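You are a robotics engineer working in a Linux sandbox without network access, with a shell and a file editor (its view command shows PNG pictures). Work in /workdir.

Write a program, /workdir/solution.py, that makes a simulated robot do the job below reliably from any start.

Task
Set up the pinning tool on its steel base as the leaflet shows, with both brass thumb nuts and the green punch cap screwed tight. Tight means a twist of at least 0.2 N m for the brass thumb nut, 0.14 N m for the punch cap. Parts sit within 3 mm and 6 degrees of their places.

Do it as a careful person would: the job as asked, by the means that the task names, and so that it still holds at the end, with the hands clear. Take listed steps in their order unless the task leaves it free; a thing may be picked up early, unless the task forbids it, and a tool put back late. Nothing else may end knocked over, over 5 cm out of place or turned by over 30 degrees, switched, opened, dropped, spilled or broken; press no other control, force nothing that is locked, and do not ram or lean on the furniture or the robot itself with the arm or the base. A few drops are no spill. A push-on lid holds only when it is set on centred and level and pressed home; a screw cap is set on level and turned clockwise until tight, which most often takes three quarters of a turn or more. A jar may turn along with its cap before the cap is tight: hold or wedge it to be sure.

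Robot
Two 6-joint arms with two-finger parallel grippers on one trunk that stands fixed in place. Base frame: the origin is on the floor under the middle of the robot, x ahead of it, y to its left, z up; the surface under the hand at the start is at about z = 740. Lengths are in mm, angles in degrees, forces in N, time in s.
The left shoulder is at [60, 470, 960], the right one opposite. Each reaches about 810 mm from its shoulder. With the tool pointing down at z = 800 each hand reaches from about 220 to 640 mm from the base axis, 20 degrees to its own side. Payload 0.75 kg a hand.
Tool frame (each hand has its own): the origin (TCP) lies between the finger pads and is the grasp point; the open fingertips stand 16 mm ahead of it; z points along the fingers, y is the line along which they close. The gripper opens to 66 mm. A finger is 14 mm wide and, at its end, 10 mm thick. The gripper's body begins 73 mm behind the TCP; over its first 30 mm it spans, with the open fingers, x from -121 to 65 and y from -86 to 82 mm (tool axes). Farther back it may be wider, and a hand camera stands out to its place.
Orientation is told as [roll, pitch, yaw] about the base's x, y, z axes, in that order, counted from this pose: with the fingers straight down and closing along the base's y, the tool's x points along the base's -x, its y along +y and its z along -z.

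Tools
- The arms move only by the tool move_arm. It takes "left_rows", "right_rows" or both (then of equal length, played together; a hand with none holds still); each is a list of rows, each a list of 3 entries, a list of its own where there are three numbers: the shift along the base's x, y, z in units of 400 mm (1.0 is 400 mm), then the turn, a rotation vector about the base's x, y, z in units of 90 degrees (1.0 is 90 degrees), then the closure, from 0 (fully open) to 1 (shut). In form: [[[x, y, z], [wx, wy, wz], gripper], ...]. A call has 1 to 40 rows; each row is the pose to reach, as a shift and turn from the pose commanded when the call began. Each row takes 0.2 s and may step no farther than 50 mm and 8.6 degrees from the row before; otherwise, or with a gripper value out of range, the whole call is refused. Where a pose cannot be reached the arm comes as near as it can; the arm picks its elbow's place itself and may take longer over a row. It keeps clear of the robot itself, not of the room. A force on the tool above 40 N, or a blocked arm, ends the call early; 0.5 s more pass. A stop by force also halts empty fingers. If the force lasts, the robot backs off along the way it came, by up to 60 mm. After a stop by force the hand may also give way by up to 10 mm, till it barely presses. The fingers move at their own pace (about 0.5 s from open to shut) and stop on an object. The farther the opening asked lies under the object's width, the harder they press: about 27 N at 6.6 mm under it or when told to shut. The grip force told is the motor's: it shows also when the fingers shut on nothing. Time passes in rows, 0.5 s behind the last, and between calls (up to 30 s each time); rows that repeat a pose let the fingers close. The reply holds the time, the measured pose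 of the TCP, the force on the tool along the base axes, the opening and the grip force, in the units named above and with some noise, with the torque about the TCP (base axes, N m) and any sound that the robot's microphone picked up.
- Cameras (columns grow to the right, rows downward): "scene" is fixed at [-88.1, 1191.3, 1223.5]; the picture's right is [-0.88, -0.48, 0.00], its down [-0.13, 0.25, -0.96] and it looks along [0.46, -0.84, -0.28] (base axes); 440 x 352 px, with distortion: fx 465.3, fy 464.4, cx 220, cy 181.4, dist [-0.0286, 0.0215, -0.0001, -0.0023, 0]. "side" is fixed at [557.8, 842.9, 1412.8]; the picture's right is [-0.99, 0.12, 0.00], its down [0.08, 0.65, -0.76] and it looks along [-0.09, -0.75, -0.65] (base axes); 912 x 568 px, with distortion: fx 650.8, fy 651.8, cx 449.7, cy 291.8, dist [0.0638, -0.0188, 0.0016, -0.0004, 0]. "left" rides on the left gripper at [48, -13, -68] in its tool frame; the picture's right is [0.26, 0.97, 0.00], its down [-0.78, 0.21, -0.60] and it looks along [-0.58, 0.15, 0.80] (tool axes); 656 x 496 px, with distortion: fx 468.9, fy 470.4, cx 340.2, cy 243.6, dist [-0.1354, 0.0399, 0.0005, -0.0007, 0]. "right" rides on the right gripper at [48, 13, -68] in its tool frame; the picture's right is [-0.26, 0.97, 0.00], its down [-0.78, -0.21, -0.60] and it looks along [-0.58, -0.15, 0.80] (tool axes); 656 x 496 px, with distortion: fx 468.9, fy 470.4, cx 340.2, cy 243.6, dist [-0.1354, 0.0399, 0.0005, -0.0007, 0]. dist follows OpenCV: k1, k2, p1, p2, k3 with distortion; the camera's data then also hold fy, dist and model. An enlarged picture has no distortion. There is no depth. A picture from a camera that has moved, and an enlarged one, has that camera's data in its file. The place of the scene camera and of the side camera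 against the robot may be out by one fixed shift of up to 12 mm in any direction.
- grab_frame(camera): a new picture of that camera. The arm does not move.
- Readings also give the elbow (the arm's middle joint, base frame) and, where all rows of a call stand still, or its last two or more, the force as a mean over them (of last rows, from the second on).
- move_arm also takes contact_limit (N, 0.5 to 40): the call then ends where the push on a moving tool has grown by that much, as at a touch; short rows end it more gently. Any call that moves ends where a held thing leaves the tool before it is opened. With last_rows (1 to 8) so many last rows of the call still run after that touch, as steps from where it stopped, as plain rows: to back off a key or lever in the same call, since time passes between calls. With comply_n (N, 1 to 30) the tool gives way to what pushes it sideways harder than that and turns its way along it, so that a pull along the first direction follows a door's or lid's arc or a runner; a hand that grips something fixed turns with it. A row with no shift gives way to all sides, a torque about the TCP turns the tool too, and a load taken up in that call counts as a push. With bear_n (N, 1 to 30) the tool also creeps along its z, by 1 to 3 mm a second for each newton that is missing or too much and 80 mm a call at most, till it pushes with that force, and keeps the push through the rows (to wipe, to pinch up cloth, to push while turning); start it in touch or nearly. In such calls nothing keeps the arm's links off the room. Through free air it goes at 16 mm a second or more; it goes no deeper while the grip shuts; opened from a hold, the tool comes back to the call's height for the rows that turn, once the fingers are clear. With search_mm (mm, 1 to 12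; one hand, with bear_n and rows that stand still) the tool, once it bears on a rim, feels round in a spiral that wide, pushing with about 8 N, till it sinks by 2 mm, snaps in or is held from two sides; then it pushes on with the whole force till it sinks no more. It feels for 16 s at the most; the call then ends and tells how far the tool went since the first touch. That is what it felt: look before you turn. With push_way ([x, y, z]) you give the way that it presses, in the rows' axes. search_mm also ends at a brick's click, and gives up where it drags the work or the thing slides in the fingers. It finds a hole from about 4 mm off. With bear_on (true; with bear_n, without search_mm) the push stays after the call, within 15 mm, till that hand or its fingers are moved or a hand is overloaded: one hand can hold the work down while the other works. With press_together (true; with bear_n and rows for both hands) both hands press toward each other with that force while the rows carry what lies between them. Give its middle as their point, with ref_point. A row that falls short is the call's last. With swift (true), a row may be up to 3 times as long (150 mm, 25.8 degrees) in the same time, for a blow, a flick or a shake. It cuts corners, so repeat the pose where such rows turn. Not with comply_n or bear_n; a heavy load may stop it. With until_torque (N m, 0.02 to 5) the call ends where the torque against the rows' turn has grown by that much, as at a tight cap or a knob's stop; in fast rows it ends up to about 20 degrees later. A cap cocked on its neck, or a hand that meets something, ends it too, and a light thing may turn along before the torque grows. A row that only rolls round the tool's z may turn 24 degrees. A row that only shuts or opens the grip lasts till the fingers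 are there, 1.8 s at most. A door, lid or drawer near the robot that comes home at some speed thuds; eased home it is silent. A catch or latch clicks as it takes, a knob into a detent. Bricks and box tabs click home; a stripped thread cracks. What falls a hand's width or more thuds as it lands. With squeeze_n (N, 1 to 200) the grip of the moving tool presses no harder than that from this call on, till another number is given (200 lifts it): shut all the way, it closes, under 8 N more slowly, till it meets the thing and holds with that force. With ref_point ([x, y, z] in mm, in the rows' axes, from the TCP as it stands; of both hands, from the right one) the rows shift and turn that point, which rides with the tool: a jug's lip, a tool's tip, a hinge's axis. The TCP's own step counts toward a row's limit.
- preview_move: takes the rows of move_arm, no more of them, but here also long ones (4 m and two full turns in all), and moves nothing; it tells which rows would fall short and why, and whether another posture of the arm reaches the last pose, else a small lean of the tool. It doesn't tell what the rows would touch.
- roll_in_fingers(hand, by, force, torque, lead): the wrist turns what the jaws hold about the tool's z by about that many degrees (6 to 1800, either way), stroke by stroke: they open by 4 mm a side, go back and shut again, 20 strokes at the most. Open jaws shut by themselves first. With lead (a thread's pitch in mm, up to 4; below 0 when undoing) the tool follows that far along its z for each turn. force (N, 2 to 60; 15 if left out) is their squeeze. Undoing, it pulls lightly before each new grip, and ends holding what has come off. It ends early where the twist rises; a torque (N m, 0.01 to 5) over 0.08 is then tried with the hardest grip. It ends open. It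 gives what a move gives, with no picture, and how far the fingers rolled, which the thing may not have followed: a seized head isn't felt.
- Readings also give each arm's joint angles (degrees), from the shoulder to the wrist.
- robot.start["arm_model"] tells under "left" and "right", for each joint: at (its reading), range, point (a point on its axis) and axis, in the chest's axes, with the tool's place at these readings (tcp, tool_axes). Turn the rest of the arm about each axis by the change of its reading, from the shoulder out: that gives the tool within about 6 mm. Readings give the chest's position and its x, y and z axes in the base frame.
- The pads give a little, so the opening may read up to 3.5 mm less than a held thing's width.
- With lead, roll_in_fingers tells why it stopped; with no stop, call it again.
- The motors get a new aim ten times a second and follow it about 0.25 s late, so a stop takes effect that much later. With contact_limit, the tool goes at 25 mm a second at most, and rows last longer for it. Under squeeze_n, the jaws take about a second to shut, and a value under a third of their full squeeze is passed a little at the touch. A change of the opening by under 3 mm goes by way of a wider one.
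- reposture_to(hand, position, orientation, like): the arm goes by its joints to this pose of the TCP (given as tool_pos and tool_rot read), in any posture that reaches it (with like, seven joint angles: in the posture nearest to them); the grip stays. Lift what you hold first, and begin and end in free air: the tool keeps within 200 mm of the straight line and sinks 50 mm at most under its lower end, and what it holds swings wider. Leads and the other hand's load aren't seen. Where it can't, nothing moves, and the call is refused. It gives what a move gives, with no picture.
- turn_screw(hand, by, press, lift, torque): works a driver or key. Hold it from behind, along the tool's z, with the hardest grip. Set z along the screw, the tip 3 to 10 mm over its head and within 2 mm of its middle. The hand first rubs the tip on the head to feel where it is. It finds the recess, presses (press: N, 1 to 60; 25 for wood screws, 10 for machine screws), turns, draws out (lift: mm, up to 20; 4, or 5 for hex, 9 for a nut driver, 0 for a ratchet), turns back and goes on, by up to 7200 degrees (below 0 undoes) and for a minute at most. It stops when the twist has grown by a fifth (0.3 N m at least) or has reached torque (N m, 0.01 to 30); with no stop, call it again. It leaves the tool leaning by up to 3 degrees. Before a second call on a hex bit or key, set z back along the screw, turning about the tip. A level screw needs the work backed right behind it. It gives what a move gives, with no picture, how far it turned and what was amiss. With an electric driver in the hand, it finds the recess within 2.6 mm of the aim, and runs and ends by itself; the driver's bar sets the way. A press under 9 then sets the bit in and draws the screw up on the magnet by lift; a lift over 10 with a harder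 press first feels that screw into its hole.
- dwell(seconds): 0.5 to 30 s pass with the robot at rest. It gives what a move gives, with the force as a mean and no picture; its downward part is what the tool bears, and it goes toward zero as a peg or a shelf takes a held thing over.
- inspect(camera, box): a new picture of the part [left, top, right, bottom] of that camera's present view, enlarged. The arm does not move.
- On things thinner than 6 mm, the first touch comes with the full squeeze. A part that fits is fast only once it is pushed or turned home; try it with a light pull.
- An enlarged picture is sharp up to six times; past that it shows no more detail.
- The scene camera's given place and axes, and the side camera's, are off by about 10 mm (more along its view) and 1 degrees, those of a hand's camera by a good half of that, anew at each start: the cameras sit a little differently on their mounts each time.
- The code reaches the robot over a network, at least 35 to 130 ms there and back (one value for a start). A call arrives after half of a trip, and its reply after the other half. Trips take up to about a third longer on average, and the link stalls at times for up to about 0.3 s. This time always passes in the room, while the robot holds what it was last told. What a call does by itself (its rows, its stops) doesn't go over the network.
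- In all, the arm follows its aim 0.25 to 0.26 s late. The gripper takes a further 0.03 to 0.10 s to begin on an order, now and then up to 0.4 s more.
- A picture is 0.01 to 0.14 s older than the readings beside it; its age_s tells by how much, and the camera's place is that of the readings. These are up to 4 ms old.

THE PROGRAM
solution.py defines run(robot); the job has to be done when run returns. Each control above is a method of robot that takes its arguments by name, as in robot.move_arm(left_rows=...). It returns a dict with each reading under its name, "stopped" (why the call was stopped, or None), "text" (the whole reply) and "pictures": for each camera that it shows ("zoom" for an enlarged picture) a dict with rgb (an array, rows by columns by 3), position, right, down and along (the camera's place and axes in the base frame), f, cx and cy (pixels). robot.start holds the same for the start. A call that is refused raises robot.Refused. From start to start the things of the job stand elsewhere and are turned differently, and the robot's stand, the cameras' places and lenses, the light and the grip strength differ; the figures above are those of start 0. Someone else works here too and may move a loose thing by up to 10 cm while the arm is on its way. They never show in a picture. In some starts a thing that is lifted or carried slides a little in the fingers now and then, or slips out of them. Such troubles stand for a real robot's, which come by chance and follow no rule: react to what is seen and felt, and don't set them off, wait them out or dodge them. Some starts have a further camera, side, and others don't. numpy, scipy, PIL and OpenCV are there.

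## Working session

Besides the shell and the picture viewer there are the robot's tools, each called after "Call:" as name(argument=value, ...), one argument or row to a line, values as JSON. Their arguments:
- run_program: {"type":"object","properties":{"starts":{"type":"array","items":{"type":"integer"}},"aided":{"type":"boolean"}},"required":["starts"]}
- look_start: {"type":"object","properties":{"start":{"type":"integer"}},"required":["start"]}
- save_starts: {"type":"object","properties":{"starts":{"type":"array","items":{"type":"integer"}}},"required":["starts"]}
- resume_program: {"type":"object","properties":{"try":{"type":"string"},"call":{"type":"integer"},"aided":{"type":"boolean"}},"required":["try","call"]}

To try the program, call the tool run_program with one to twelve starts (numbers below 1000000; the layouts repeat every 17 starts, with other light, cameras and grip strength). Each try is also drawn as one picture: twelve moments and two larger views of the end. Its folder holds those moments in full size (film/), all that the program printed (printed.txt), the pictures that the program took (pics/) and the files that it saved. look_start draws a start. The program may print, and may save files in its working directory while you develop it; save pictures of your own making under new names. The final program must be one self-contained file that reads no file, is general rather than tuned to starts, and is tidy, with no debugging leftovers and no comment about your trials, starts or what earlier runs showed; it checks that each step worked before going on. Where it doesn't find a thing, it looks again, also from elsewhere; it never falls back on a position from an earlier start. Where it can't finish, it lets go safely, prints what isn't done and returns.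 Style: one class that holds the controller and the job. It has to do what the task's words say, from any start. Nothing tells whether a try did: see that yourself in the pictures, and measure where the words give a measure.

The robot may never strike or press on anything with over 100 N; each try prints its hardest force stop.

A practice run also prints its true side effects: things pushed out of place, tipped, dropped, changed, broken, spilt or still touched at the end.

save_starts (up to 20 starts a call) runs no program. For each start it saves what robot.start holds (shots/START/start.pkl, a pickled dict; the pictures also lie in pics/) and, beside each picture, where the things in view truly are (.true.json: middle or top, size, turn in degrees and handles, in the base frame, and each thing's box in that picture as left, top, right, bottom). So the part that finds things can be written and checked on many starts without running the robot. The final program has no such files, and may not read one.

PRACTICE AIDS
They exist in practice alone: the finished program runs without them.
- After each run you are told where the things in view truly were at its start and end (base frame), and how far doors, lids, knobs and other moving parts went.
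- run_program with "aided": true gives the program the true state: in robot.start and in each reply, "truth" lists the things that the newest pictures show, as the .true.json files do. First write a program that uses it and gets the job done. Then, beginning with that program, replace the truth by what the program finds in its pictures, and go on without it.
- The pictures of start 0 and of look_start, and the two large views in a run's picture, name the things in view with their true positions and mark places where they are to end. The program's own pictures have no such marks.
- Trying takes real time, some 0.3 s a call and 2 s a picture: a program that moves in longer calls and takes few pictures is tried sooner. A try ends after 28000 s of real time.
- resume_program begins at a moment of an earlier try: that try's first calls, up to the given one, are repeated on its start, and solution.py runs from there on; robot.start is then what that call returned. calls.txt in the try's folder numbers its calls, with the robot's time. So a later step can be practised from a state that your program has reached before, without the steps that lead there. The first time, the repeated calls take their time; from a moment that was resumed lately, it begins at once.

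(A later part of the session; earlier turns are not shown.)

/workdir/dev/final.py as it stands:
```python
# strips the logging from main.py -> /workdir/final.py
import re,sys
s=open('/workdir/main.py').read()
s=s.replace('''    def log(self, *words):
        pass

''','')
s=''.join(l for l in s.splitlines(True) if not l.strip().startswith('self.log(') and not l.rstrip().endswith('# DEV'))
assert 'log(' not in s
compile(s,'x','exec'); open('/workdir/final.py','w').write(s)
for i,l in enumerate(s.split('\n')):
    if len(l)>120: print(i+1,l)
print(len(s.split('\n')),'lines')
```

Call:
run_program(
  starts=[51,52,53,55,58,59,60,61,63,65,66,67],
)

```text
start 51: the program ran to its end; ended at 1418 s after 701 calls; force stops 0; side effects: none; picture: runs/028_start51/film.png
truly, at the start (base frame, mm): tool base middle [476.0, 100.0, 768.0], turned -90.0 degrees; nest block middle [460.0, -108.0, 746.0], turned -151.0 degrees; anvil bush middle [400.0, 46.0, 752.0], turned 151.0 degrees; strap clamp middle [554.0, -101.0, 744.0], turned 108.0 degrees; guide pillar middle [626.0, 368.0, 788.0], turned -90.0 degrees; die spring middle [725.0, 444.0, 760.0], turned 57.0 degrees; strap clamp middle [393.0, -20.0, 744.0], turned -4.0 degrees; guide pillar middle [626.0, 252.0, 788.0], turned -90.0 degrees; die spring middle [449.0, 222.0, 760.0], turned 41.0 degrees; top bar middle [628.0, -72.0, 752.0], turned -92.0 degrees; punch middle [608.0, 67.0, 746.0], turned 46.0 degrees; brass thumb nut middle [718.0, 356.0, 747.0], turned -101.0 degrees; brass thumb nut middle [398.0, 235.0, 747.0], turned 66.0 degrees; punch cap middle [456.0, 315.0, 757.0], turned 75.0 degrees; jack board middle [335.0, 735.0, 748.0], turned -98.0 degrees; brown mailer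 right inner wall middle [355.0, 856.0, 741.0], turned to 0.0 degrees (shut 90.0, open 0.0)
truly, at the end (base frame, mm): tool base middle [473.0, 103.0, 768.0], turned -91.0 degrees; nest block middle [471.0, 102.0, 766.0], turned -91.0 degrees; anvil bush middle [488.0, 102.0, 772.0], turned 90.0 degrees; strap clamp middle [451.0, 47.0, 776.0], turned 89.0 degrees; guide pillar middle [497.0, 170.0, 788.0], turned -80.0 degrees; die spring middle [494.0, 34.0, 780.0], turned 33.0 degrees; strap clamp middle [453.0, 159.0, 776.0], turned -91.0 degrees; guide pillar middle [494.0, 34.0, 788.0], turned -102.0 degrees; die spring middle [497.0, 170.0, 780.0], turned 157.0 degrees; top bar middle [496.0, 102.0, 812.0], turned -92.0 degrees; punch middle [487.0, 103.0, 812.0], turned -16.0 degrees; brass thumb nut middle [451.0, 47.0, 788.0], turned 166.0 degrees; brass thumb nut middle [452.0, 159.0, 788.0], turned -162.0 degrees; punch cap middle [488.0, 102.0, 832.0], turned 63.0 degrees; yellow plug middle [405.0, -309.0, 746.0], turned 0.0 degrees; blue plug middle [440.0, -321.0, 746.0], turned 0.0 degrees
truly, parts that move: brown mailer right inner wall turns from 90 (shut) to 0 (open) degrees: 0 at the start, 0 to 0 on the way, 0 at the end

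start 52: the program ran to its end; ended at 1434 s after 738 calls; force stops 0; side effects: none; picture: runs/028_start52/film.png
truly, at the start (base frame, mm): tool base middle [455.0, 145.0, 768.0], turned -62.0 degrees; nest block middle [423.0, -67.0, 746.0], turned 103.0 degrees; anvil bush middle [615.0, 342.0, 752.0], turned -175.0 degrees; strap clamp middle [317.0, 182.0, 744.0], turned 86.0 degrees; guide pillar middle [576.0, 418.0, 788.0], turned -90.0 degrees; die spring middle [590.0, 233.0, 760.0], turned -83.0 degrees; strap clamp middle [450.0, -186.0, 744.0], turned -51.0 degrees; guide pillar middle [576.0, 302.0, 788.0], turned -90.0 degrees; die spring middle [479.0, 421.0, 760.0], turned -175.0 degrees; top bar middle [568.0, -119.0, 752.0], turned -90.0 degrees; punch middle [466.0, 296.0, 746.0], turned -58.0 degrees; brass thumb nut middle [386.0, 368.0, 747.0], turned -149.0 degrees; brass thumb nut middle [496.0, -24.0, 747.0], turned -168.0 degrees; punch cap middle [320.0, 386.0, 757.0], turned -96.0 degrees; yellow plug middle [355.0, -259.0, 746.0], turned 0.0 degrees; blue plug middle [390.0, -271.0, 746.0], turned 0.0 degrees
truly, at the end (base frame, mm): tool base middle [452.0, 148.0, 768.0], turned -63.0 degrees; nest block middle [449.0, 147.0, 766.0], turned -63.0 degrees; anvil bush middle [464.0, 155.0, 772.0], turned 166.0 degrees; strap clamp middle [407.0, 188.0, 776.0], turned 117.0 degrees; guide pillar middle [501.0, 97.0, 788.0], turned -120.0 degrees; die spring middle [501.0, 97.0, 780.0], turned -85.0 degrees; strap clamp middle [458.0, 88.0, 776.0], turned 117.0 degrees; guide pillar middle [441.0, 220.0, 788.0], turned -52.0 degrees; die spring middle [441.0, 220.0, 780.0], turned 123.0 degrees;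 top bar middle [471.0, 159.0, 812.0], turned -65.0 degrees; punch middle [464.0, 155.0, 812.0], turned 159.0 degrees; brass thumb nut middle [407.0, 188.0, 788.0], turned 114.0 degrees; brass thumb nut middle [457.0, 88.0, 788.0], turned 152.0 degrees; punch cap middle [464.0, 155.0, 832.0], turned -111.0 degrees; blue plug middle [390.0, -271.0, 746.0], turned 0.0 degrees; yellow plug middle [355.0, -259.0, 746.0], turned 0.0 degrees

start 53: the program ran to its end; ended at 1473 s after 704 calls; force stops 0; side effects: none; picture: runs/028_start53/film.png
truly, at the start (base frame, mm): tool base middle [426.0, 0.0, 768.0], turned -90.0 degrees; nest block middle [355.0, -210.0, 746.0], turned 99.0 degrees; anvil bush middle [342.0, -13.0, 752.0], turned -1.0 degrees; strap clamp middle [371.0, -322.0, 744.0], turned 94.0 degrees; guide pillar middle [576.0, 268.0, 788.0], turned -90.0 degrees; die spring middle [349.0, 269.0, 760.0], turned 87.0 degrees; strap clamp middle [486.0, -341.0, 744.0], turned 81.0 degrees; guide pillar middle [576.0, 152.0, 788.0], turned -90.0 degrees; die spring middle [506.0, 201.0, 760.0], turned 165.0 degrees; top bar middle [495.0, -199.0, 752.0], turned 94.0 degrees; punch middle [329.0, 88.0, 746.0], turned -71.0 degrees; brass thumb nut middle [596.0, 49.0, 747.0], turned -119.0 degrees; brass thumb nut middle [397.0, 264.0, 747.0], turned 164.0 degrees; punch cap middle [522.0, -43.0, 757.0], turned 44.0 degrees; yellow plug middle [355.0, -409.0, 746.0], turned 0.0 degrees; blue plug middle [390.0, -421.0, 746.0], turned 0.0 degrees
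truly, at the end (base frame, mm): tool base middle [423.0, 0.0, 768.0], turned -91.0 degrees; nest block middle [420.0, 0.0, 766.0], turned -91.0 degrees; anvil bush middle [437.0, 0.0, 772.0], turned -16.0 degrees; strap clamp middle [400.0, -56.0, 776.0], turned 90.0 degrees; guide pillar middle [447.0, 68.0, 788.0], turned -80.0 degrees; die spring middle [447.0, 68.0, 780.0], turned 147.0 degrees; strap clamp middle [402.0, 56.0, 776.0], turned 89.0 degrees; guide pillar middle [443.0, -68.0, 788.0], turned -125.0 degrees; die spring middle [443.0, -68.0, 780.0], turned 166.0 degrees; top bar middle [445.0, -1.0, 812.0], turned -92.0 degrees; punch middle [437.0, 0.0, 812.0], turned 84.0 degrees; brass thumb nut middle [401.0, -56.0, 788.0], turned 42.0 degrees; brass thumb nut middle [402.0, 56.0, 788.0], turned 28.0 degrees; punch cap middle [437.0, 0.0, 832.0], turned 83.0 degrees; jack board middle [285.0, 635.0, 748.0], turned -98.0 degrees; yellow plug middle [355.0, -409.0, 746.0], turned 0.0 degrees
truly, parts that move: brown mailer right inner wall turns from 90 (shut) to 0 (open) degrees: 0 at the start, 0 to 0 on the way, 0 at the end

start 55: the program ran to its end; ended at 1438 s after 676 calls; force stops 0; side effects: none; picture: runs/028_start55/film.png
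truly, at the start (base frame, mm): tool base middle [361.0, 10.0, 768.0], turned 170.0 degrees; nest block middle [333.0, -172.0, 746.0], turned -60.0 degrees; anvil bush middle [346.0, 326.0, 752.0], turned -137.0 degrees; strap clamp middle [611.0, -182.0, 744.0], turned -71.0 degrees; guide pillar middle [526.0, 368.0, 788.0], turned -90.0 degrees; die spring middle [562.0, 258.0, 760.0], turned 161.0 degrees; strap clamp middle [508.0, -118.0, 744.0], turned -12.0 degrees; guide pillar middle [526.0, 252.0, 788.0], turned -90.0 degrees; die spring middle [411.0, 427.0, 760.0], turned -89.0 degrees; top bar middle [515.0, 60.0, 752.0], turned -74.0 degrees; punch middle [397.0, 175.0, 746.0], turned 29.0 degrees; brass thumb nut middle [508.0, 178.0, 747.0], turned 0.0 degrees; brass thumb nut middle [293.0, 196.0, 747.0], turned 36.0 degrees; punch cap middle [713.0, 358.0, 757.0], turned -77.0 degrees; yellow plug middle [305.0, -309.0, 746.0], turned 0.0 degrees; blue plug middle [340.0, -321.0, 746.0], turned 0.0 degrees
truly, at the end (base frame, mm): tool base middle [359.0, 14.0, 768.0], turned 170.0 degrees; nest block middle [360.0, 17.0, 766.0], turned 170.0 degrees; anvil bush middle [357.0, 0.0, 772.0], turned 147.0 degrees; strap clamp middle [308.0, 45.0, 776.0], turned -9.0 degrees; guide pillar middle [422.0, -21.0, 788.0], turned -134.0 degrees; die spring middle [289.0, 5.0, 780.0], turned 33.0 degrees; strap clamp middle [418.0, 26.0, 776.0], turned -9.0 degrees; guide pillar middle [289.0, 5.0, 788.0], turned -179.0 degrees; die spring middle [422.0, -20.0, 780.0], turned -142.0 degrees; top bar middle [355.0, -8.0, 812.0], turned 168.0 degrees; punch middle [357.0, 0.0, 812.0], turned 104.0 degrees; brass thumb nut middle [308.0, 45.0, 788.0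], turned -106.0 degrees; brass thumb nut middle [418.0, 26.0, 788.0], turned -16.0 degrees; punch cap middle [357.0, 0.0, 832.0], turned -97.0 degrees; jack board middle [235.0, 735.0, 748.0], turned -98.0 degrees; red plug middle [375.0, -333.0, 746.0], turned 0.0 degrees

start 58: the program ran to its end; ended at 1493 s after 744 calls; force stops 0; side effects: none; picture: runs/028_start58/film.png
truly, at the start (base frame, mm): tool base middle [511.0, 83.0, 768.0], turned -92.0 degrees; nest block middle [518.0, -252.0, 746.0], turned -45.0 degrees; anvil bush middle [420.0, 181.0, 752.0], turned 127.0 degrees; strap clamp middle [396.0, -73.0, 744.0], turned -39.0 degrees; guide pillar middle [626.0, 318.0, 788.0], turned -90.0 degrees; die spring middle [540.0, 289.0, 760.0], turned -101.0 degrees; strap clamp middle [421.0, -201.0, 744.0], turned -77.0 degrees; guide pillar middle [626.0, 202.0, 788.0], turned -90.0 degrees; die spring middle [548.0, 217.0, 760.0], turned -143.0 degrees; top bar middle [551.0, -148.0, 752.0], turned 174.0 degrees; punch middle [768.0, 359.0, 746.0], turned -121.0 degrees; brass thumb nut middle [635.0, -37.0, 747.0], turned 57.0 degrees; brass thumb nut middle [493.0, 218.0, 747.0], turned 177.0 degrees; punch cap middle [610.0, 27.0, 757.0], turned 71.0 degrees; jack board middle [335.0, 685.0, 748.0], turned -98.0 degrees; brown mailer right inner wall middle [355.0, 806.0, 741.0], turned to 0.0 degrees (shut 90.0, open 0.0)
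truly, at the end (base frame, mm): tool base middle [510.0, 86.0, 768.0], turned -91.0 degrees; nest block middle [507.0, 86.0, 766.0], turned -91.0 degrees; anvil bush middle [524.0, 85.0, 772.0], turned 126.0 degrees; strap clamp middle [490.0, 142.0, 776.0], turned -92.0 degrees; guide pillar middle [534.0, 153.0, 788.0], turned -92.0 degrees; die spring middle [534.0, 153.0, 780.0], turned -102.0 degrees; strap clamp middle [486.0, 30.0, 776.0], turned 88.0 degrees; guide pillar middle [529.0, 18.0, 788.0], turned -103.0 degrees; die spring middle [529.0, 18.0, 780.0], turned -142.0 degrees; top bar middle [531.0, 86.0, 812.0], turned -93.0 degrees; punch middle [523.0, 86.0, 812.0], turned 85.0 degrees; brass thumb nut middle [486.0, 30.0, 788.0], turned 50.0 degrees; brass thumb nut middle [489.0, 142.0, 788.0], turned 123.0 degrees; punch cap middle [523.0, 86.0, 832.0], turned -180.0 degrees; jack board middle [335.0, 685.0, 748.0], turned -98.0 degrees; yellow plug middle [405.0, -359.0, 746.0], turned 0.0 degrees
truly, parts that move: brown mailer right inner wall turns from 90 (shut) to 0 (open) degrees: 0 at the start, 0 to 0 on the way, 0 at the end

start 59: the program ran to its end; ended at 1276 s after 618 calls; force stops 0; side effects: none; picture: runs/028_start59/film.png
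truly, at the start (base frame, mm): tool base middle [386.0, 78.0, 768.0], turned -18.0 degrees; nest block middle [339.0, -87.0, 746.0], turned 57.0 degrees; anvil bush middle [379.0, 206.0, 752.0], turned 51.0 degrees; strap clamp middle [526.0, 61.0, 744.0], turned -180.0 degrees; guide pillar middle [526.0, 368.0, 788.0], turned -90.0 degrees; die spring middle [410.0, 345.0, 760.0], turned -32.0 degrees; strap clamp middle [380.0, -189.0, 744.0], turned -124.0 degrees; guide pillar middle [526.0, 252.0, 788.0], turned -90.0 degrees; die spring middle [463.0, 336.0, 760.0], turned 147.0 degrees; top bar middle [496.0, -184.0, 752.0], turned -108.0 degrees; punch middle [337.0, 337.0, 746.0], turned -82.0 degrees; brass thumb nut middle [307.0, 195.0, 747.0], turned -157.0 degrees; brass thumb nut middle [438.0, 226.0, 747.0], turned -74.0 degrees; punch cap middle [378.0, 268.0, 757.0], turned 179.0 degrees; yellow plug middle [305.0, -309.0, 746.0], turned 0.0 degrees; blue plug middle [340.0, -321.0, 746.0], turned 0.0 degrees
truly, at the end (base frame, mm): tool base middle [385.0, 81.0, 768.0], turned -19.0 degrees; nest block middle [384.0, 78.0, 766.0], turned -19.0 degrees; anvil bush middle [389.0, 94.0, 772.0], turned 46.0 degrees; strap clamp middle [325.0, 78.0, 776.0], turned 162.0 degrees; guide pillar middle [455.0, 79.0, 788.0], turned 172.0 degrees; die spring middle [455.0, 79.0, 780.0], turned 6.0 degrees; strap clamp middle [431.0, 42.0, 776.0], turned -19.0 degrees; guide pillar middle [327.0, 125.0, 788.0], turned -165.0 degrees; die spring middle [327.0, 125.0, 780.0], turned 80.0 degrees; top bar middle [391.0, 102.0, 812.0], turned -20.0 degrees; punch middle [388.0, 95.0, 812.0], turned -36.0 degrees; brass thumb nut middle [431.0, 42.0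, 788.0], turned -176.0 degrees; brass thumb nut middle [325.0, 78.0, 788.0], turned -98.0 degrees; punch cap middle [388.0, 95.0, 832.0], turned 166.0 degrees; jack board middle [235.0, 735.0, 748.0], turned -98.0 degrees; red plug middle [375.0, -333.0, 746.0], turned 0.0 degrees

start 60: the program ran to its end; ended at 1376 s after 677 calls; force stops 0; side effects: none; picture: runs/028_start60/film.png
truly, at the start (base frame, mm): tool base middle [450.0, 126.0, 768.0], turned -86.0 degrees; nest block middle [398.0, -57.0, 746.0], turned 90.0 degrees; anvil bush middle [347.0, 192.0, 752.0], turned 128.0 degrees; strap clamp middle [384.0, -242.0, 744.0], turned 8.0 degrees; guide pillar middle [576.0, 368.0, 788.0], turned -90.0 degrees; die spring middle [461.0, 296.0, 760.0], turned -178.0 degrees; strap clamp middle [362.0, 40.0, 744.0], turned -88.0 degrees; guide pillar middle [576.0, 252.0, 788.0], turned -90.0 degrees; die spring middle [417.0, 279.0, 760.0], turned 107.0 degrees; top bar middle [550.0, -72.0, 752.0], turned -179.0 degrees; punch middle [533.0, 429.0, 746.0], turned -92.0 degrees; brass thumb nut middle [561.0, 127.0, 747.0], turned -102.0 degrees; brass thumb nut middle [422.0, 339.0, 747.0], turned -85.0 degrees; punch cap middle [325.0, -28.0, 757.0], turned 126.0 degrees; yellow plug middle [355.0, -309.0, 746.0], turned 0.0 degrees; blue plug middle [390.0, -321.0, 746.0], turned 0.0 degrees
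truly, at the end (base frame, mm): tool base middle [449.0, 128.0, 768.0], turned -86.0 degrees; nest block middle [446.0, 128.0, 766.0], turned -86.0 degrees; anvil bush middle [464.0, 129.0, 772.0], turned 131.0 degrees; strap clamp middle [431.0, 71.0, 776.0], turned -86.0 degrees; guide pillar middle [468.0, 197.0, 788.0], turned -75.0 degrees; die spring middle [468.0, 197.0, 780.0], turned -143.0 degrees; strap clamp middle [425.0, 182.0, 776.0], turned -86.0 degrees; guide pillar middle [474.0, 61.0, 788.0], turned -98.0 degrees; die spring middle [474.0, 61.0, 780.0], turned 98.0 degrees; top bar middle [471.0, 129.0, 812.0], turned -88.0 degrees; punch middle [464.0, 129.0, 812.0], turned 170.0 degrees; brass thumb nut middle [431.0, 70.0, 788.0], turned -153.0 degrees; brass thumb nut middle [424.0, 182.0, 788.0], turned -100.0 degrees; punch cap middle [463.0, 129.0, 832.0], turned 147.0 degrees; yellow plug middle [355.0, -309.0, 746.0], turned 0.0 degrees; blue plug middle [390.0, -321.0, 746.0], turned 0.0 degrees

start 61: the program ran to its end; ended at 1006 s after 460 calls; force stops 0; side effects: none; picture: runs/028_start61/film.png
truly, at the start (base frame, mm): tool base middle [367.0, 96.0, 768.0], turned -100.0 degrees; nest block middle [437.0, -180.0, 746.0], turned -75.0 degrees; anvil bush middle [515.0, 262.0, 752.0], turned 161.0 degrees; strap clamp middle [357.0, -240.0, 744.0], turned -116.0 degrees; guide pillar middle [576.0, 318.0, 788.0], turned -90.0 degrees; die spring middle [520.0, 393.0, 760.0], turned -169.0 degrees; strap clamp middle [391.0, -85.0, 744.0], turned -1.0 degrees; guide pillar middle [576.0, 202.0, 788.0], turned -90.0 degrees; die spring middle [466.0, 131.0, 760.0], turned -145.0 degrees;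 top bar middle [532.0, -42.0, 752.0], turned 84.0 degrees; punch middle [454.0, 273.0, 746.0], turned 90.0 degrees; brass thumb nut middle [541.0, 106.0, 747.0], turned -120.0 degrees; brass thumb nut middle [488.0, 203.0, 747.0], turned 175.0 degrees; punch cap middle [343.0, 347.0, 757.0], turned 14.0 degrees; yellow plug middle [355.0, -359.0, 746.0], turned 0.0 degrees; blue plug middle [390.0, -371.0, 746.0], turned 0.0 degrees
truly, at the end (base frame, mm): tool base middle [366.0, 99.0, 768.0], turned -101.0 degrees; nest block middle [363.0, 99.0, 766.0], turned -101.0 degrees; anvil bush middle [379.0, 96.0, 772.0], turned 124.0 degrees; strap clamp middle [355.0, 158.0, 776.0], turned 79.0 degrees; guide pillar middle [400.0, 161.0, 787.0], turned -86.0 degrees; die spring middle [520.0, 393.0, 760.0], turned -169.0 degrees; strap clamp middle [334.0, 48.0, 776.0], turned 79.0 degrees; guide pillar middle [633.0, 208.0, 746.0], turned 10.0 degrees; die spring middle [500.0, 203.0, 760.0], turned -159.0 degrees; top bar middle [532.0, -42.0, 752.0], turned 84.0 degrees; punch middle [454.0, 273.0, 746.0], turned 90.0 degrees; brass thumb nut middle [333.0, 48.0, 788.0], turned 102.0 degrees; brass thumb nut middle [354.0, 158.0, 788.0], turned 24.0 degrees; punch cap middle [343.0, 347.0, 757.0], turned 14.0 degrees; jack board middle [285.0, 685.0, 748.0], turned -98.0 degrees; yellow plug middle [355.0, -359.0, 746.0], turned 0.0 degrees
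truly, parts that move: brown mailer right inner wall turns from 90 (shut) to 0 (open) degrees: 0 at the start, 0 to 0 on the way, 0 at the end
Stopped: the pillar 1 is not seen in the fingers. Not done: pillar, spring, spring, bar, punch, cap.

start 63: the program ran to its end; ended at 1729 s after 815 calls; force stops 0; side effects: none; picture: runs/028_start63/film.png
truly, at the start (base frame, mm): tool base middle [376.0, 272.0, 768.0], turned 169.0 degrees; nest block middle [302.0, 80.0, 746.0], turned 79.0 degrees; anvil bush middle [399.0, 513.0, 752.0], turned -140.0 degrees; strap clamp middle [405.0, -173.0, 744.0], turned 146.0 degrees; guide pillar middle [526.0, 418.0, 788.0], turned -90.0 degrees; die spring middle [446.0, 446.0, 760.0], turned -84.0 degrees; strap clamp middle [558.0, -137.0, 744.0], turned 10.0 degrees; guide pillar middle [526.0, 302.0, 788.0], turned -90.0 degrees; die spring middle [412.0, 45.0, 760.0], turned 100.0 degrees; top bar middle [504.0, -3.0, 752.0], turned 82.0 degrees; punch middle [424.0, 392.0, 746.0], turned 95.0 degrees; brass thumb nut middle [405.0, 103.0, 747.0], turned 55.0 degrees; brass thumb nut middle [413.0, -93.0, 747.0], turned 116.0 degrees; punch cap middle [372.0, 172.0, 757.0], turned 87.0 degrees; yellow plug middle [305.0, -259.0, 746.0], turned 0.0 degrees; blue plug middle [340.0, -271.0, 746.0], turned 0.0 degrees
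truly, at the end (base frame, mm): tool base middle [375.0, 274.0, 768.0], turned 170.0 degrees; nest block middle [376.0, 277.0, 766.0], turned 170.0 degrees; anvil bush middle [373.0, 260.0, 772.0], turned 180.0 degrees; strap clamp middle [324.0, 305.0, 776.0], turned -10.0 degrees; guide pillar middle [438.0, 239.0, 788.0], turned -158.0 degrees; die spring middle [304.0, 266.0, 780.0], turned -92.0 degrees; strap clamp middle [434.0, 285.0, 776.0], turned 169.0 degrees; guide pillar middle [304.0, 266.0, 788.0], turned -179.0 degrees; die spring middle [438.0, 239.0, 780.0], turned 92.0 degrees; top bar middle [371.0, 253.0, 812.0], turned 168.0 degrees; punch middle [373.0, 260.0, 812.0], turned -48.0 degrees; brass thumb nut middle [434.0, 286.0, 788.0], turned 68.0 degrees; brass thumb nut middle [324.0, 306.0, 788.0], turned 1.0 degrees; punch cap middle [372.0, 260.0, 832.0], turned 155.0 degrees; jack board middle [235.0, 785.0, 748.0], turned -98.0 degrees; red plug middle [375.0, -283.0, 746.0], turned 0.0 degrees

start 65: the program ran to its end; ended at 1586 s after 777 calls; force stops 0; side effects: none; picture: runs/028_start65/film.png
truly, at the start (base frame, mm): tool base middle [433.0, -40.0, 768.0], turned -100.0 degrees; nest block middle [584.0, -3.0, 746.0], turned -8.0 degrees; anvil bush middle [493.0, 101.0, 752.0], turned 145.0 degrees; strap clamp middle [335.0, -191.0, 744.0], turned -93.0 degrees; guide pillar middle [576.0, 268.0, 788.0], turned -90.0 degrees; die spring middle [430.0, 287.0, 760.0], turned 144.0 degrees; strap clamp middle [408.0, -228.0, 744.0], turned 109.0 degrees; guide pillar middle [576.0, 152.0, 788.0], turned -90.0 degrees; die spring middle [358.0, 97.0, 760.0], turned 21.0 degrees; top bar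 middle [583.0, -295.0, 752.0], turned 103.0 degrees; punch middle [378.0, 183.0, 746.0], turned 97.0 degrees; brass thumb nut middle [542.0, 71.0, 747.0], turned 9.0 degrees; brass thumb nut middle [596.0, -86.0, 747.0], turned -79.0 degrees; punch cap middle [477.0, 182.0, 757.0], turned 127.0 degrees; jack board middle [285.0, 635.0, 748.0], turned -98.0 degrees; brown mailer right inner wall middle [305.0, 756.0, 741.0], turned to 0.0 degrees (shut 90.0, open 0.0)
truly, at the end (base frame, mm): tool base middle [432.0, -40.0, 768.0], turned -100.0 degrees; nest block middle [428.0, -39.0, 766.0], turned -100.0 degrees; anvil bush middle [445.0, -42.0, 772.0], turned 137.0 degrees; strap clamp middle [420.0, 19.0, 776.0], turned -100.0 degrees; guide pillar middle [466.0, 22.0, 788.0], turned -91.0 degrees; die spring middle [440.0, -111.0, 780.0], turned 15.0 degrees; strap clamp middle [400.0, -91.0, 776.0], turned 80.0 degrees; guide pillar middle [440.0, -111.0, 788.0], turned -112.0 degrees; die spring middle [466.0, 22.0, 780.0], turned 53.0 degrees; top bar middle [453.0, -45.0, 812.0], turned -102.0 degrees; punch middle [445.0, -43.0, 812.0], turned -23.0 degrees; brass thumb nut middle [400.0, -91.0, 788.0], turned -118.0 degrees; brass thumb nut middle [420.0, 19.0, 788.0], turned -100.0 degrees; punch cap middle [445.0, -43.0, 832.0], turned 108.0 degrees; yellow plug middle [355.0, -409.0, 746.0], turned 0.0 degrees; blue plug middle [390.0, -421.0, 746.0], turned 0.0 degrees
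truly, parts that move: brown mailer right inner wall turns from 90 (shut) to 0 (open) degrees: 0 at the start, 0 to 0 on the way, 0 at the end

start 66: the program ran to its end; ended at 1626 s after 820 calls; force stops 0; side effects: none; picture: runs/028_start66/film.png
truly, at the start (base frame, mm): tool base middle [327.0, 57.0, 768.0], turned 88.0 degrees; nest block middle [343.0, -189.0, 746.0], turned -148.0 degrees; anvil bush middle [619.0, 322.0, 752.0], turned -135.0 degrees; strap clamp middle [500.0, -2.0, 744.0], turned 157.0 degrees; guide pillar middle [526.0, 268.0, 788.0], turned -90.0 degrees; die spring middle [370.0, 308.0, 760.0], turned -127.0 degrees; strap clamp middle [489.0, -99.0, 744.0], turned -152.0 degrees; guide pillar middle [526.0, 152.0, 788.0], turned -90.0 degrees; die spring middle [586.0, 238.0, 760.0], turned 96.0 degrees; top bar middle [549.0, -293.0, 752.0], turned -2.0 degrees; punch middle [555.0, 68.0, 746.0], turned 96.0 degrees; brass thumb nut middle [446.0, 63.0, 747.0], turned -145.0 degrees; brass thumb nut middle [391.0, 198.0, 747.0], turned -100.0 degrees; punch cap middle [444.0, 219.0, 757.0], turned 11.0 degrees; white plug middle [412.0, -409.0, 746.0], turned -180.0 degrees; yellow plug middle [305.0, -409.0, 746.0], turned 0.0 degrees
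truly, at the end (base frame, mm): tool base middle [326.0, 57.0, 768.0], turned 88.0 degrees; nest block middle [329.0, 57.0, 766.0], turned 88.0 degrees; anvil bush middle [312.0, 57.0, 772.0], turned 177.0 degrees; strap clamp middle [350.0, 112.0, 776.0], turned 87.0 degrees; guide pillar middle [300.0, -10.0, 788.0], turned -81.0 degrees; die spring middle [300.0, -10.0, 780.0], turned 130.0 degrees; strap clamp middle [345.0, 0.0, 776.0], turned -92.0 degrees; guide pillar middle [307.0, 125.0, 788.0], turned -82.0 degrees; die spring middle [307.0, 125.0, 780.0], turned 79.0 degrees; top bar middle [304.0, 57.0, 812.0], turned 87.0 degrees; punch middle [312.0, 56.0, 812.0], turned -110.0 degrees; brass thumb nut middle [345.0, 0.0, 788.0], turned 135.0 degrees; brass thumb nut middle [350.0, 112.0, 788.0], turned 140.0 degrees; punch cap middle [312.0, 56.0, 832.0], turned 20.0 degrees; blue plug middle [340.0, -421.0, 746.0], turned 0.0 degrees; red plug middle [375.0, -433.0, 746.0], turned 0.0 degrees
truly, parts that move: brown mailer right inner wall turns from 90 (shut) to 0 (open) degrees: 0 at the start, 0 to 0 on the way, 0 at the end

start 67: the program ran to its end; ended at 1432 s after 704 calls; force stops 0; side effects: none; picture: runs/028_start67/film.png
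truly, at the start (base frame, mm): tool base middle [379.0, 28.0, 768.0], turned -83.0 degrees; nest block middle [329.0, -197.0, 746.0], turned 84.0 degrees; anvil bush middle [526.0, 444.0, 752.0], turned 58.0 degrees; strap clamp middle [476.0, 161.0, 744.0], turned -110.0 degrees; guide pillar middle [526.0, 368.0, 788.0], turned -90.0 degrees; die spring middle [389.0, 175.0, 760.0], turned -35.0 degrees; strap clamp middle [397.0, -127.0, 744.0], turned -119.0 degrees; guide pillar middle [526.0, 252.0, 788.0], turned -90.0 degrees; die spring middle [547.0, 116.0, 760.0], turned 18.0 degrees; top bar middle [280.0, 37.0, 752.0], turned 95.0 degrees; punch middle [557.0, 179.0, 746.0], turned -16.0 degrees; brass thumb nut middle [441.0, 397.0, 747.0], turned -49.0 degrees; brass thumb nut middle [491.0, 47.0, 747.0], turned 20.0 degrees; punch cap middle [324.0, 320.0, 757.0], turned 142.0 degrees; yellow plug middle [305.0, -309.0, 746.0], turned 0.0 degrees; blue plug middle [340.0, -321.0, 746.0], turned 0.0 degrees
truly, at the end (base frame, mm): tool base middle [377.0, 29.0, 768.0], turned -84.0 degrees; nest block middle [374.0, 29.0, 766.0], turned -83.0 degrees; anvil bush middle [391.0, 31.0, 772.0], turned 27.0 degrees; strap clamp middle [349.0, 82.0, 776.0], turned -84.0 degrees; guide pillar middle [405.0, -36.0, 788.0], turned -74.0 degrees; die spring middle [392.0, 99.0, 780.0], turned -102.0 degrees; strap clamp middle [362.0, -29.0, 776.0], turned -83.0 degrees; guide pillar middle [392.0, 99.0, 788.0], turned -72.0 degrees; die spring middle [405.0, -37.0, 780.0], turned 26.0 degrees; top bar middle [398.0, 31.0, 812.0], turned -85.0 degrees; punch middle [390.0, 31.0, 812.0], turned -53.0 degrees; brass thumb nut middle [349.0, 82.0, 788.0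], turned -157.0 degrees; brass thumb nut middle [361.0, -29.0, 788.0], turned -26.0 degrees; punch cap middle [390.0, 31.0, 832.0], turned 123.0 degrees; jack board middle [235.0, 735.0, 748.0], turned -98.0 degrees; red plug middle [375.0, -333.0, 746.0], turned 0.0 degrees
```

```bash
cd /workdir/runs/028_start61; tail -75 calls.txt | cut -c1-170; ls pics | grep png | tail -22 | tr '\n' ' '
```

```text
386 865.4 s move_arm
387 866.8 s move_arm
388 868.3 s move_arm
389 874.0 s move_arm
390 875.2 s move_arm
391 880.1 s move_arm
392 880.1 s grab_frame
393 881.7 s move_arm
394 883.3 s move_arm
395 884.0 s move_arm
396 884.9 s move_arm
397 885.7 s move_arm
398 886.8 s move_arm
399 888.0 s move_arm
400 889.7 s move_arm
401 890.0 s grab_frame
402 890.3 s grab_frame
403 891.9 s reposture_to
404 893.6 s move_arm
405 893.6 s grab_frame
406 897.0 s move_arm
407 897.0 s grab_frame
408 904.1 s move_arm
409 904.2 s grab_frame
410 907.7 s move_arm
411 907.8 s grab_frame
412 914.3 s move_arm
413 914.4 s grab_frame
414 918.9 s move_arm
415 919.0 s grab_frame
416 928.2 s move_arm
417 928.3 s grab_frame
418 930.2 s move_arm
419 930.3 s grab_frame
420 931.7 s move_arm
421 933.2 s move_arm
422 935.6 s move_arm
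423 939.5 s move_arm
424 939.5 s grab_frame
425 944.3 s move_arm
426 945.3 s move_arm
427 945.3 s grab_frame
428 948.0 s move_arm
429 948.9 s move_arm
430 950.5 s move_arm
431 951.8 s move_arm
432 953.0 s move_arm
433 954.8 s move_arm
434 955.0 s grab_frame
435 958.6 s move_arm
436 958.6 s grab_frame
437 960.0 s move_arm
438 960.0 s grab_frame
439 961.4 s move_arm
440 962.2 s move_arm
441 963.7 s move_arm
442 966.1 s move_arm
443 970.2 s move_arm
444 970.2 s grab_frame
445 974.4 s move_arm
446 976.1 s move_arm
447 980.8 s move_arm
448 982.8 s move_arm
449 983.9 s move_arm
450 985.7 s move_arm
451 987.2 s move_arm
452 989.2 s move_arm
453 990.4 s move_arm
454 992.1 s move_arm
455 993.7 s move_arm
456 995.8 s move_arm
457 997.7 s move_arm
458 998.9 s move_arm
459 1000.4 s move_arm
460 1005.6 s move_arm
341_left.png 351_left.png 353_left.png 381_left.png 410_left.png 439_left.png 448_left.png 449_left.png 452_left.png 454_left.png 456_left.png 458_left.png 461_left.png 463_left.png 465_left.png 467_left.png 472_left.png 475_left.png 482_left.png 484_left.png 486_left.png 493_left.png 
```

```bash
cd /workdir; ls; cmp solution.py final.py && echo same; wc -l src/*.py final.py; ls tries 2>/dev/null | tail -15
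```

```text
__pycache__
dev
final.py
main.py
pics
runs
shots
solution.py
src
start0
v
same
   152 src/a_head.py
   171 src/b_shapes.py
   217 src/c_pictures.py
   315 src/d_job.py
   302 src/e_find.py
   232 src/f_move.py
   180 src/g_plan.py
   434 src/h_work.py
  1973 final.py
  3976 total
```

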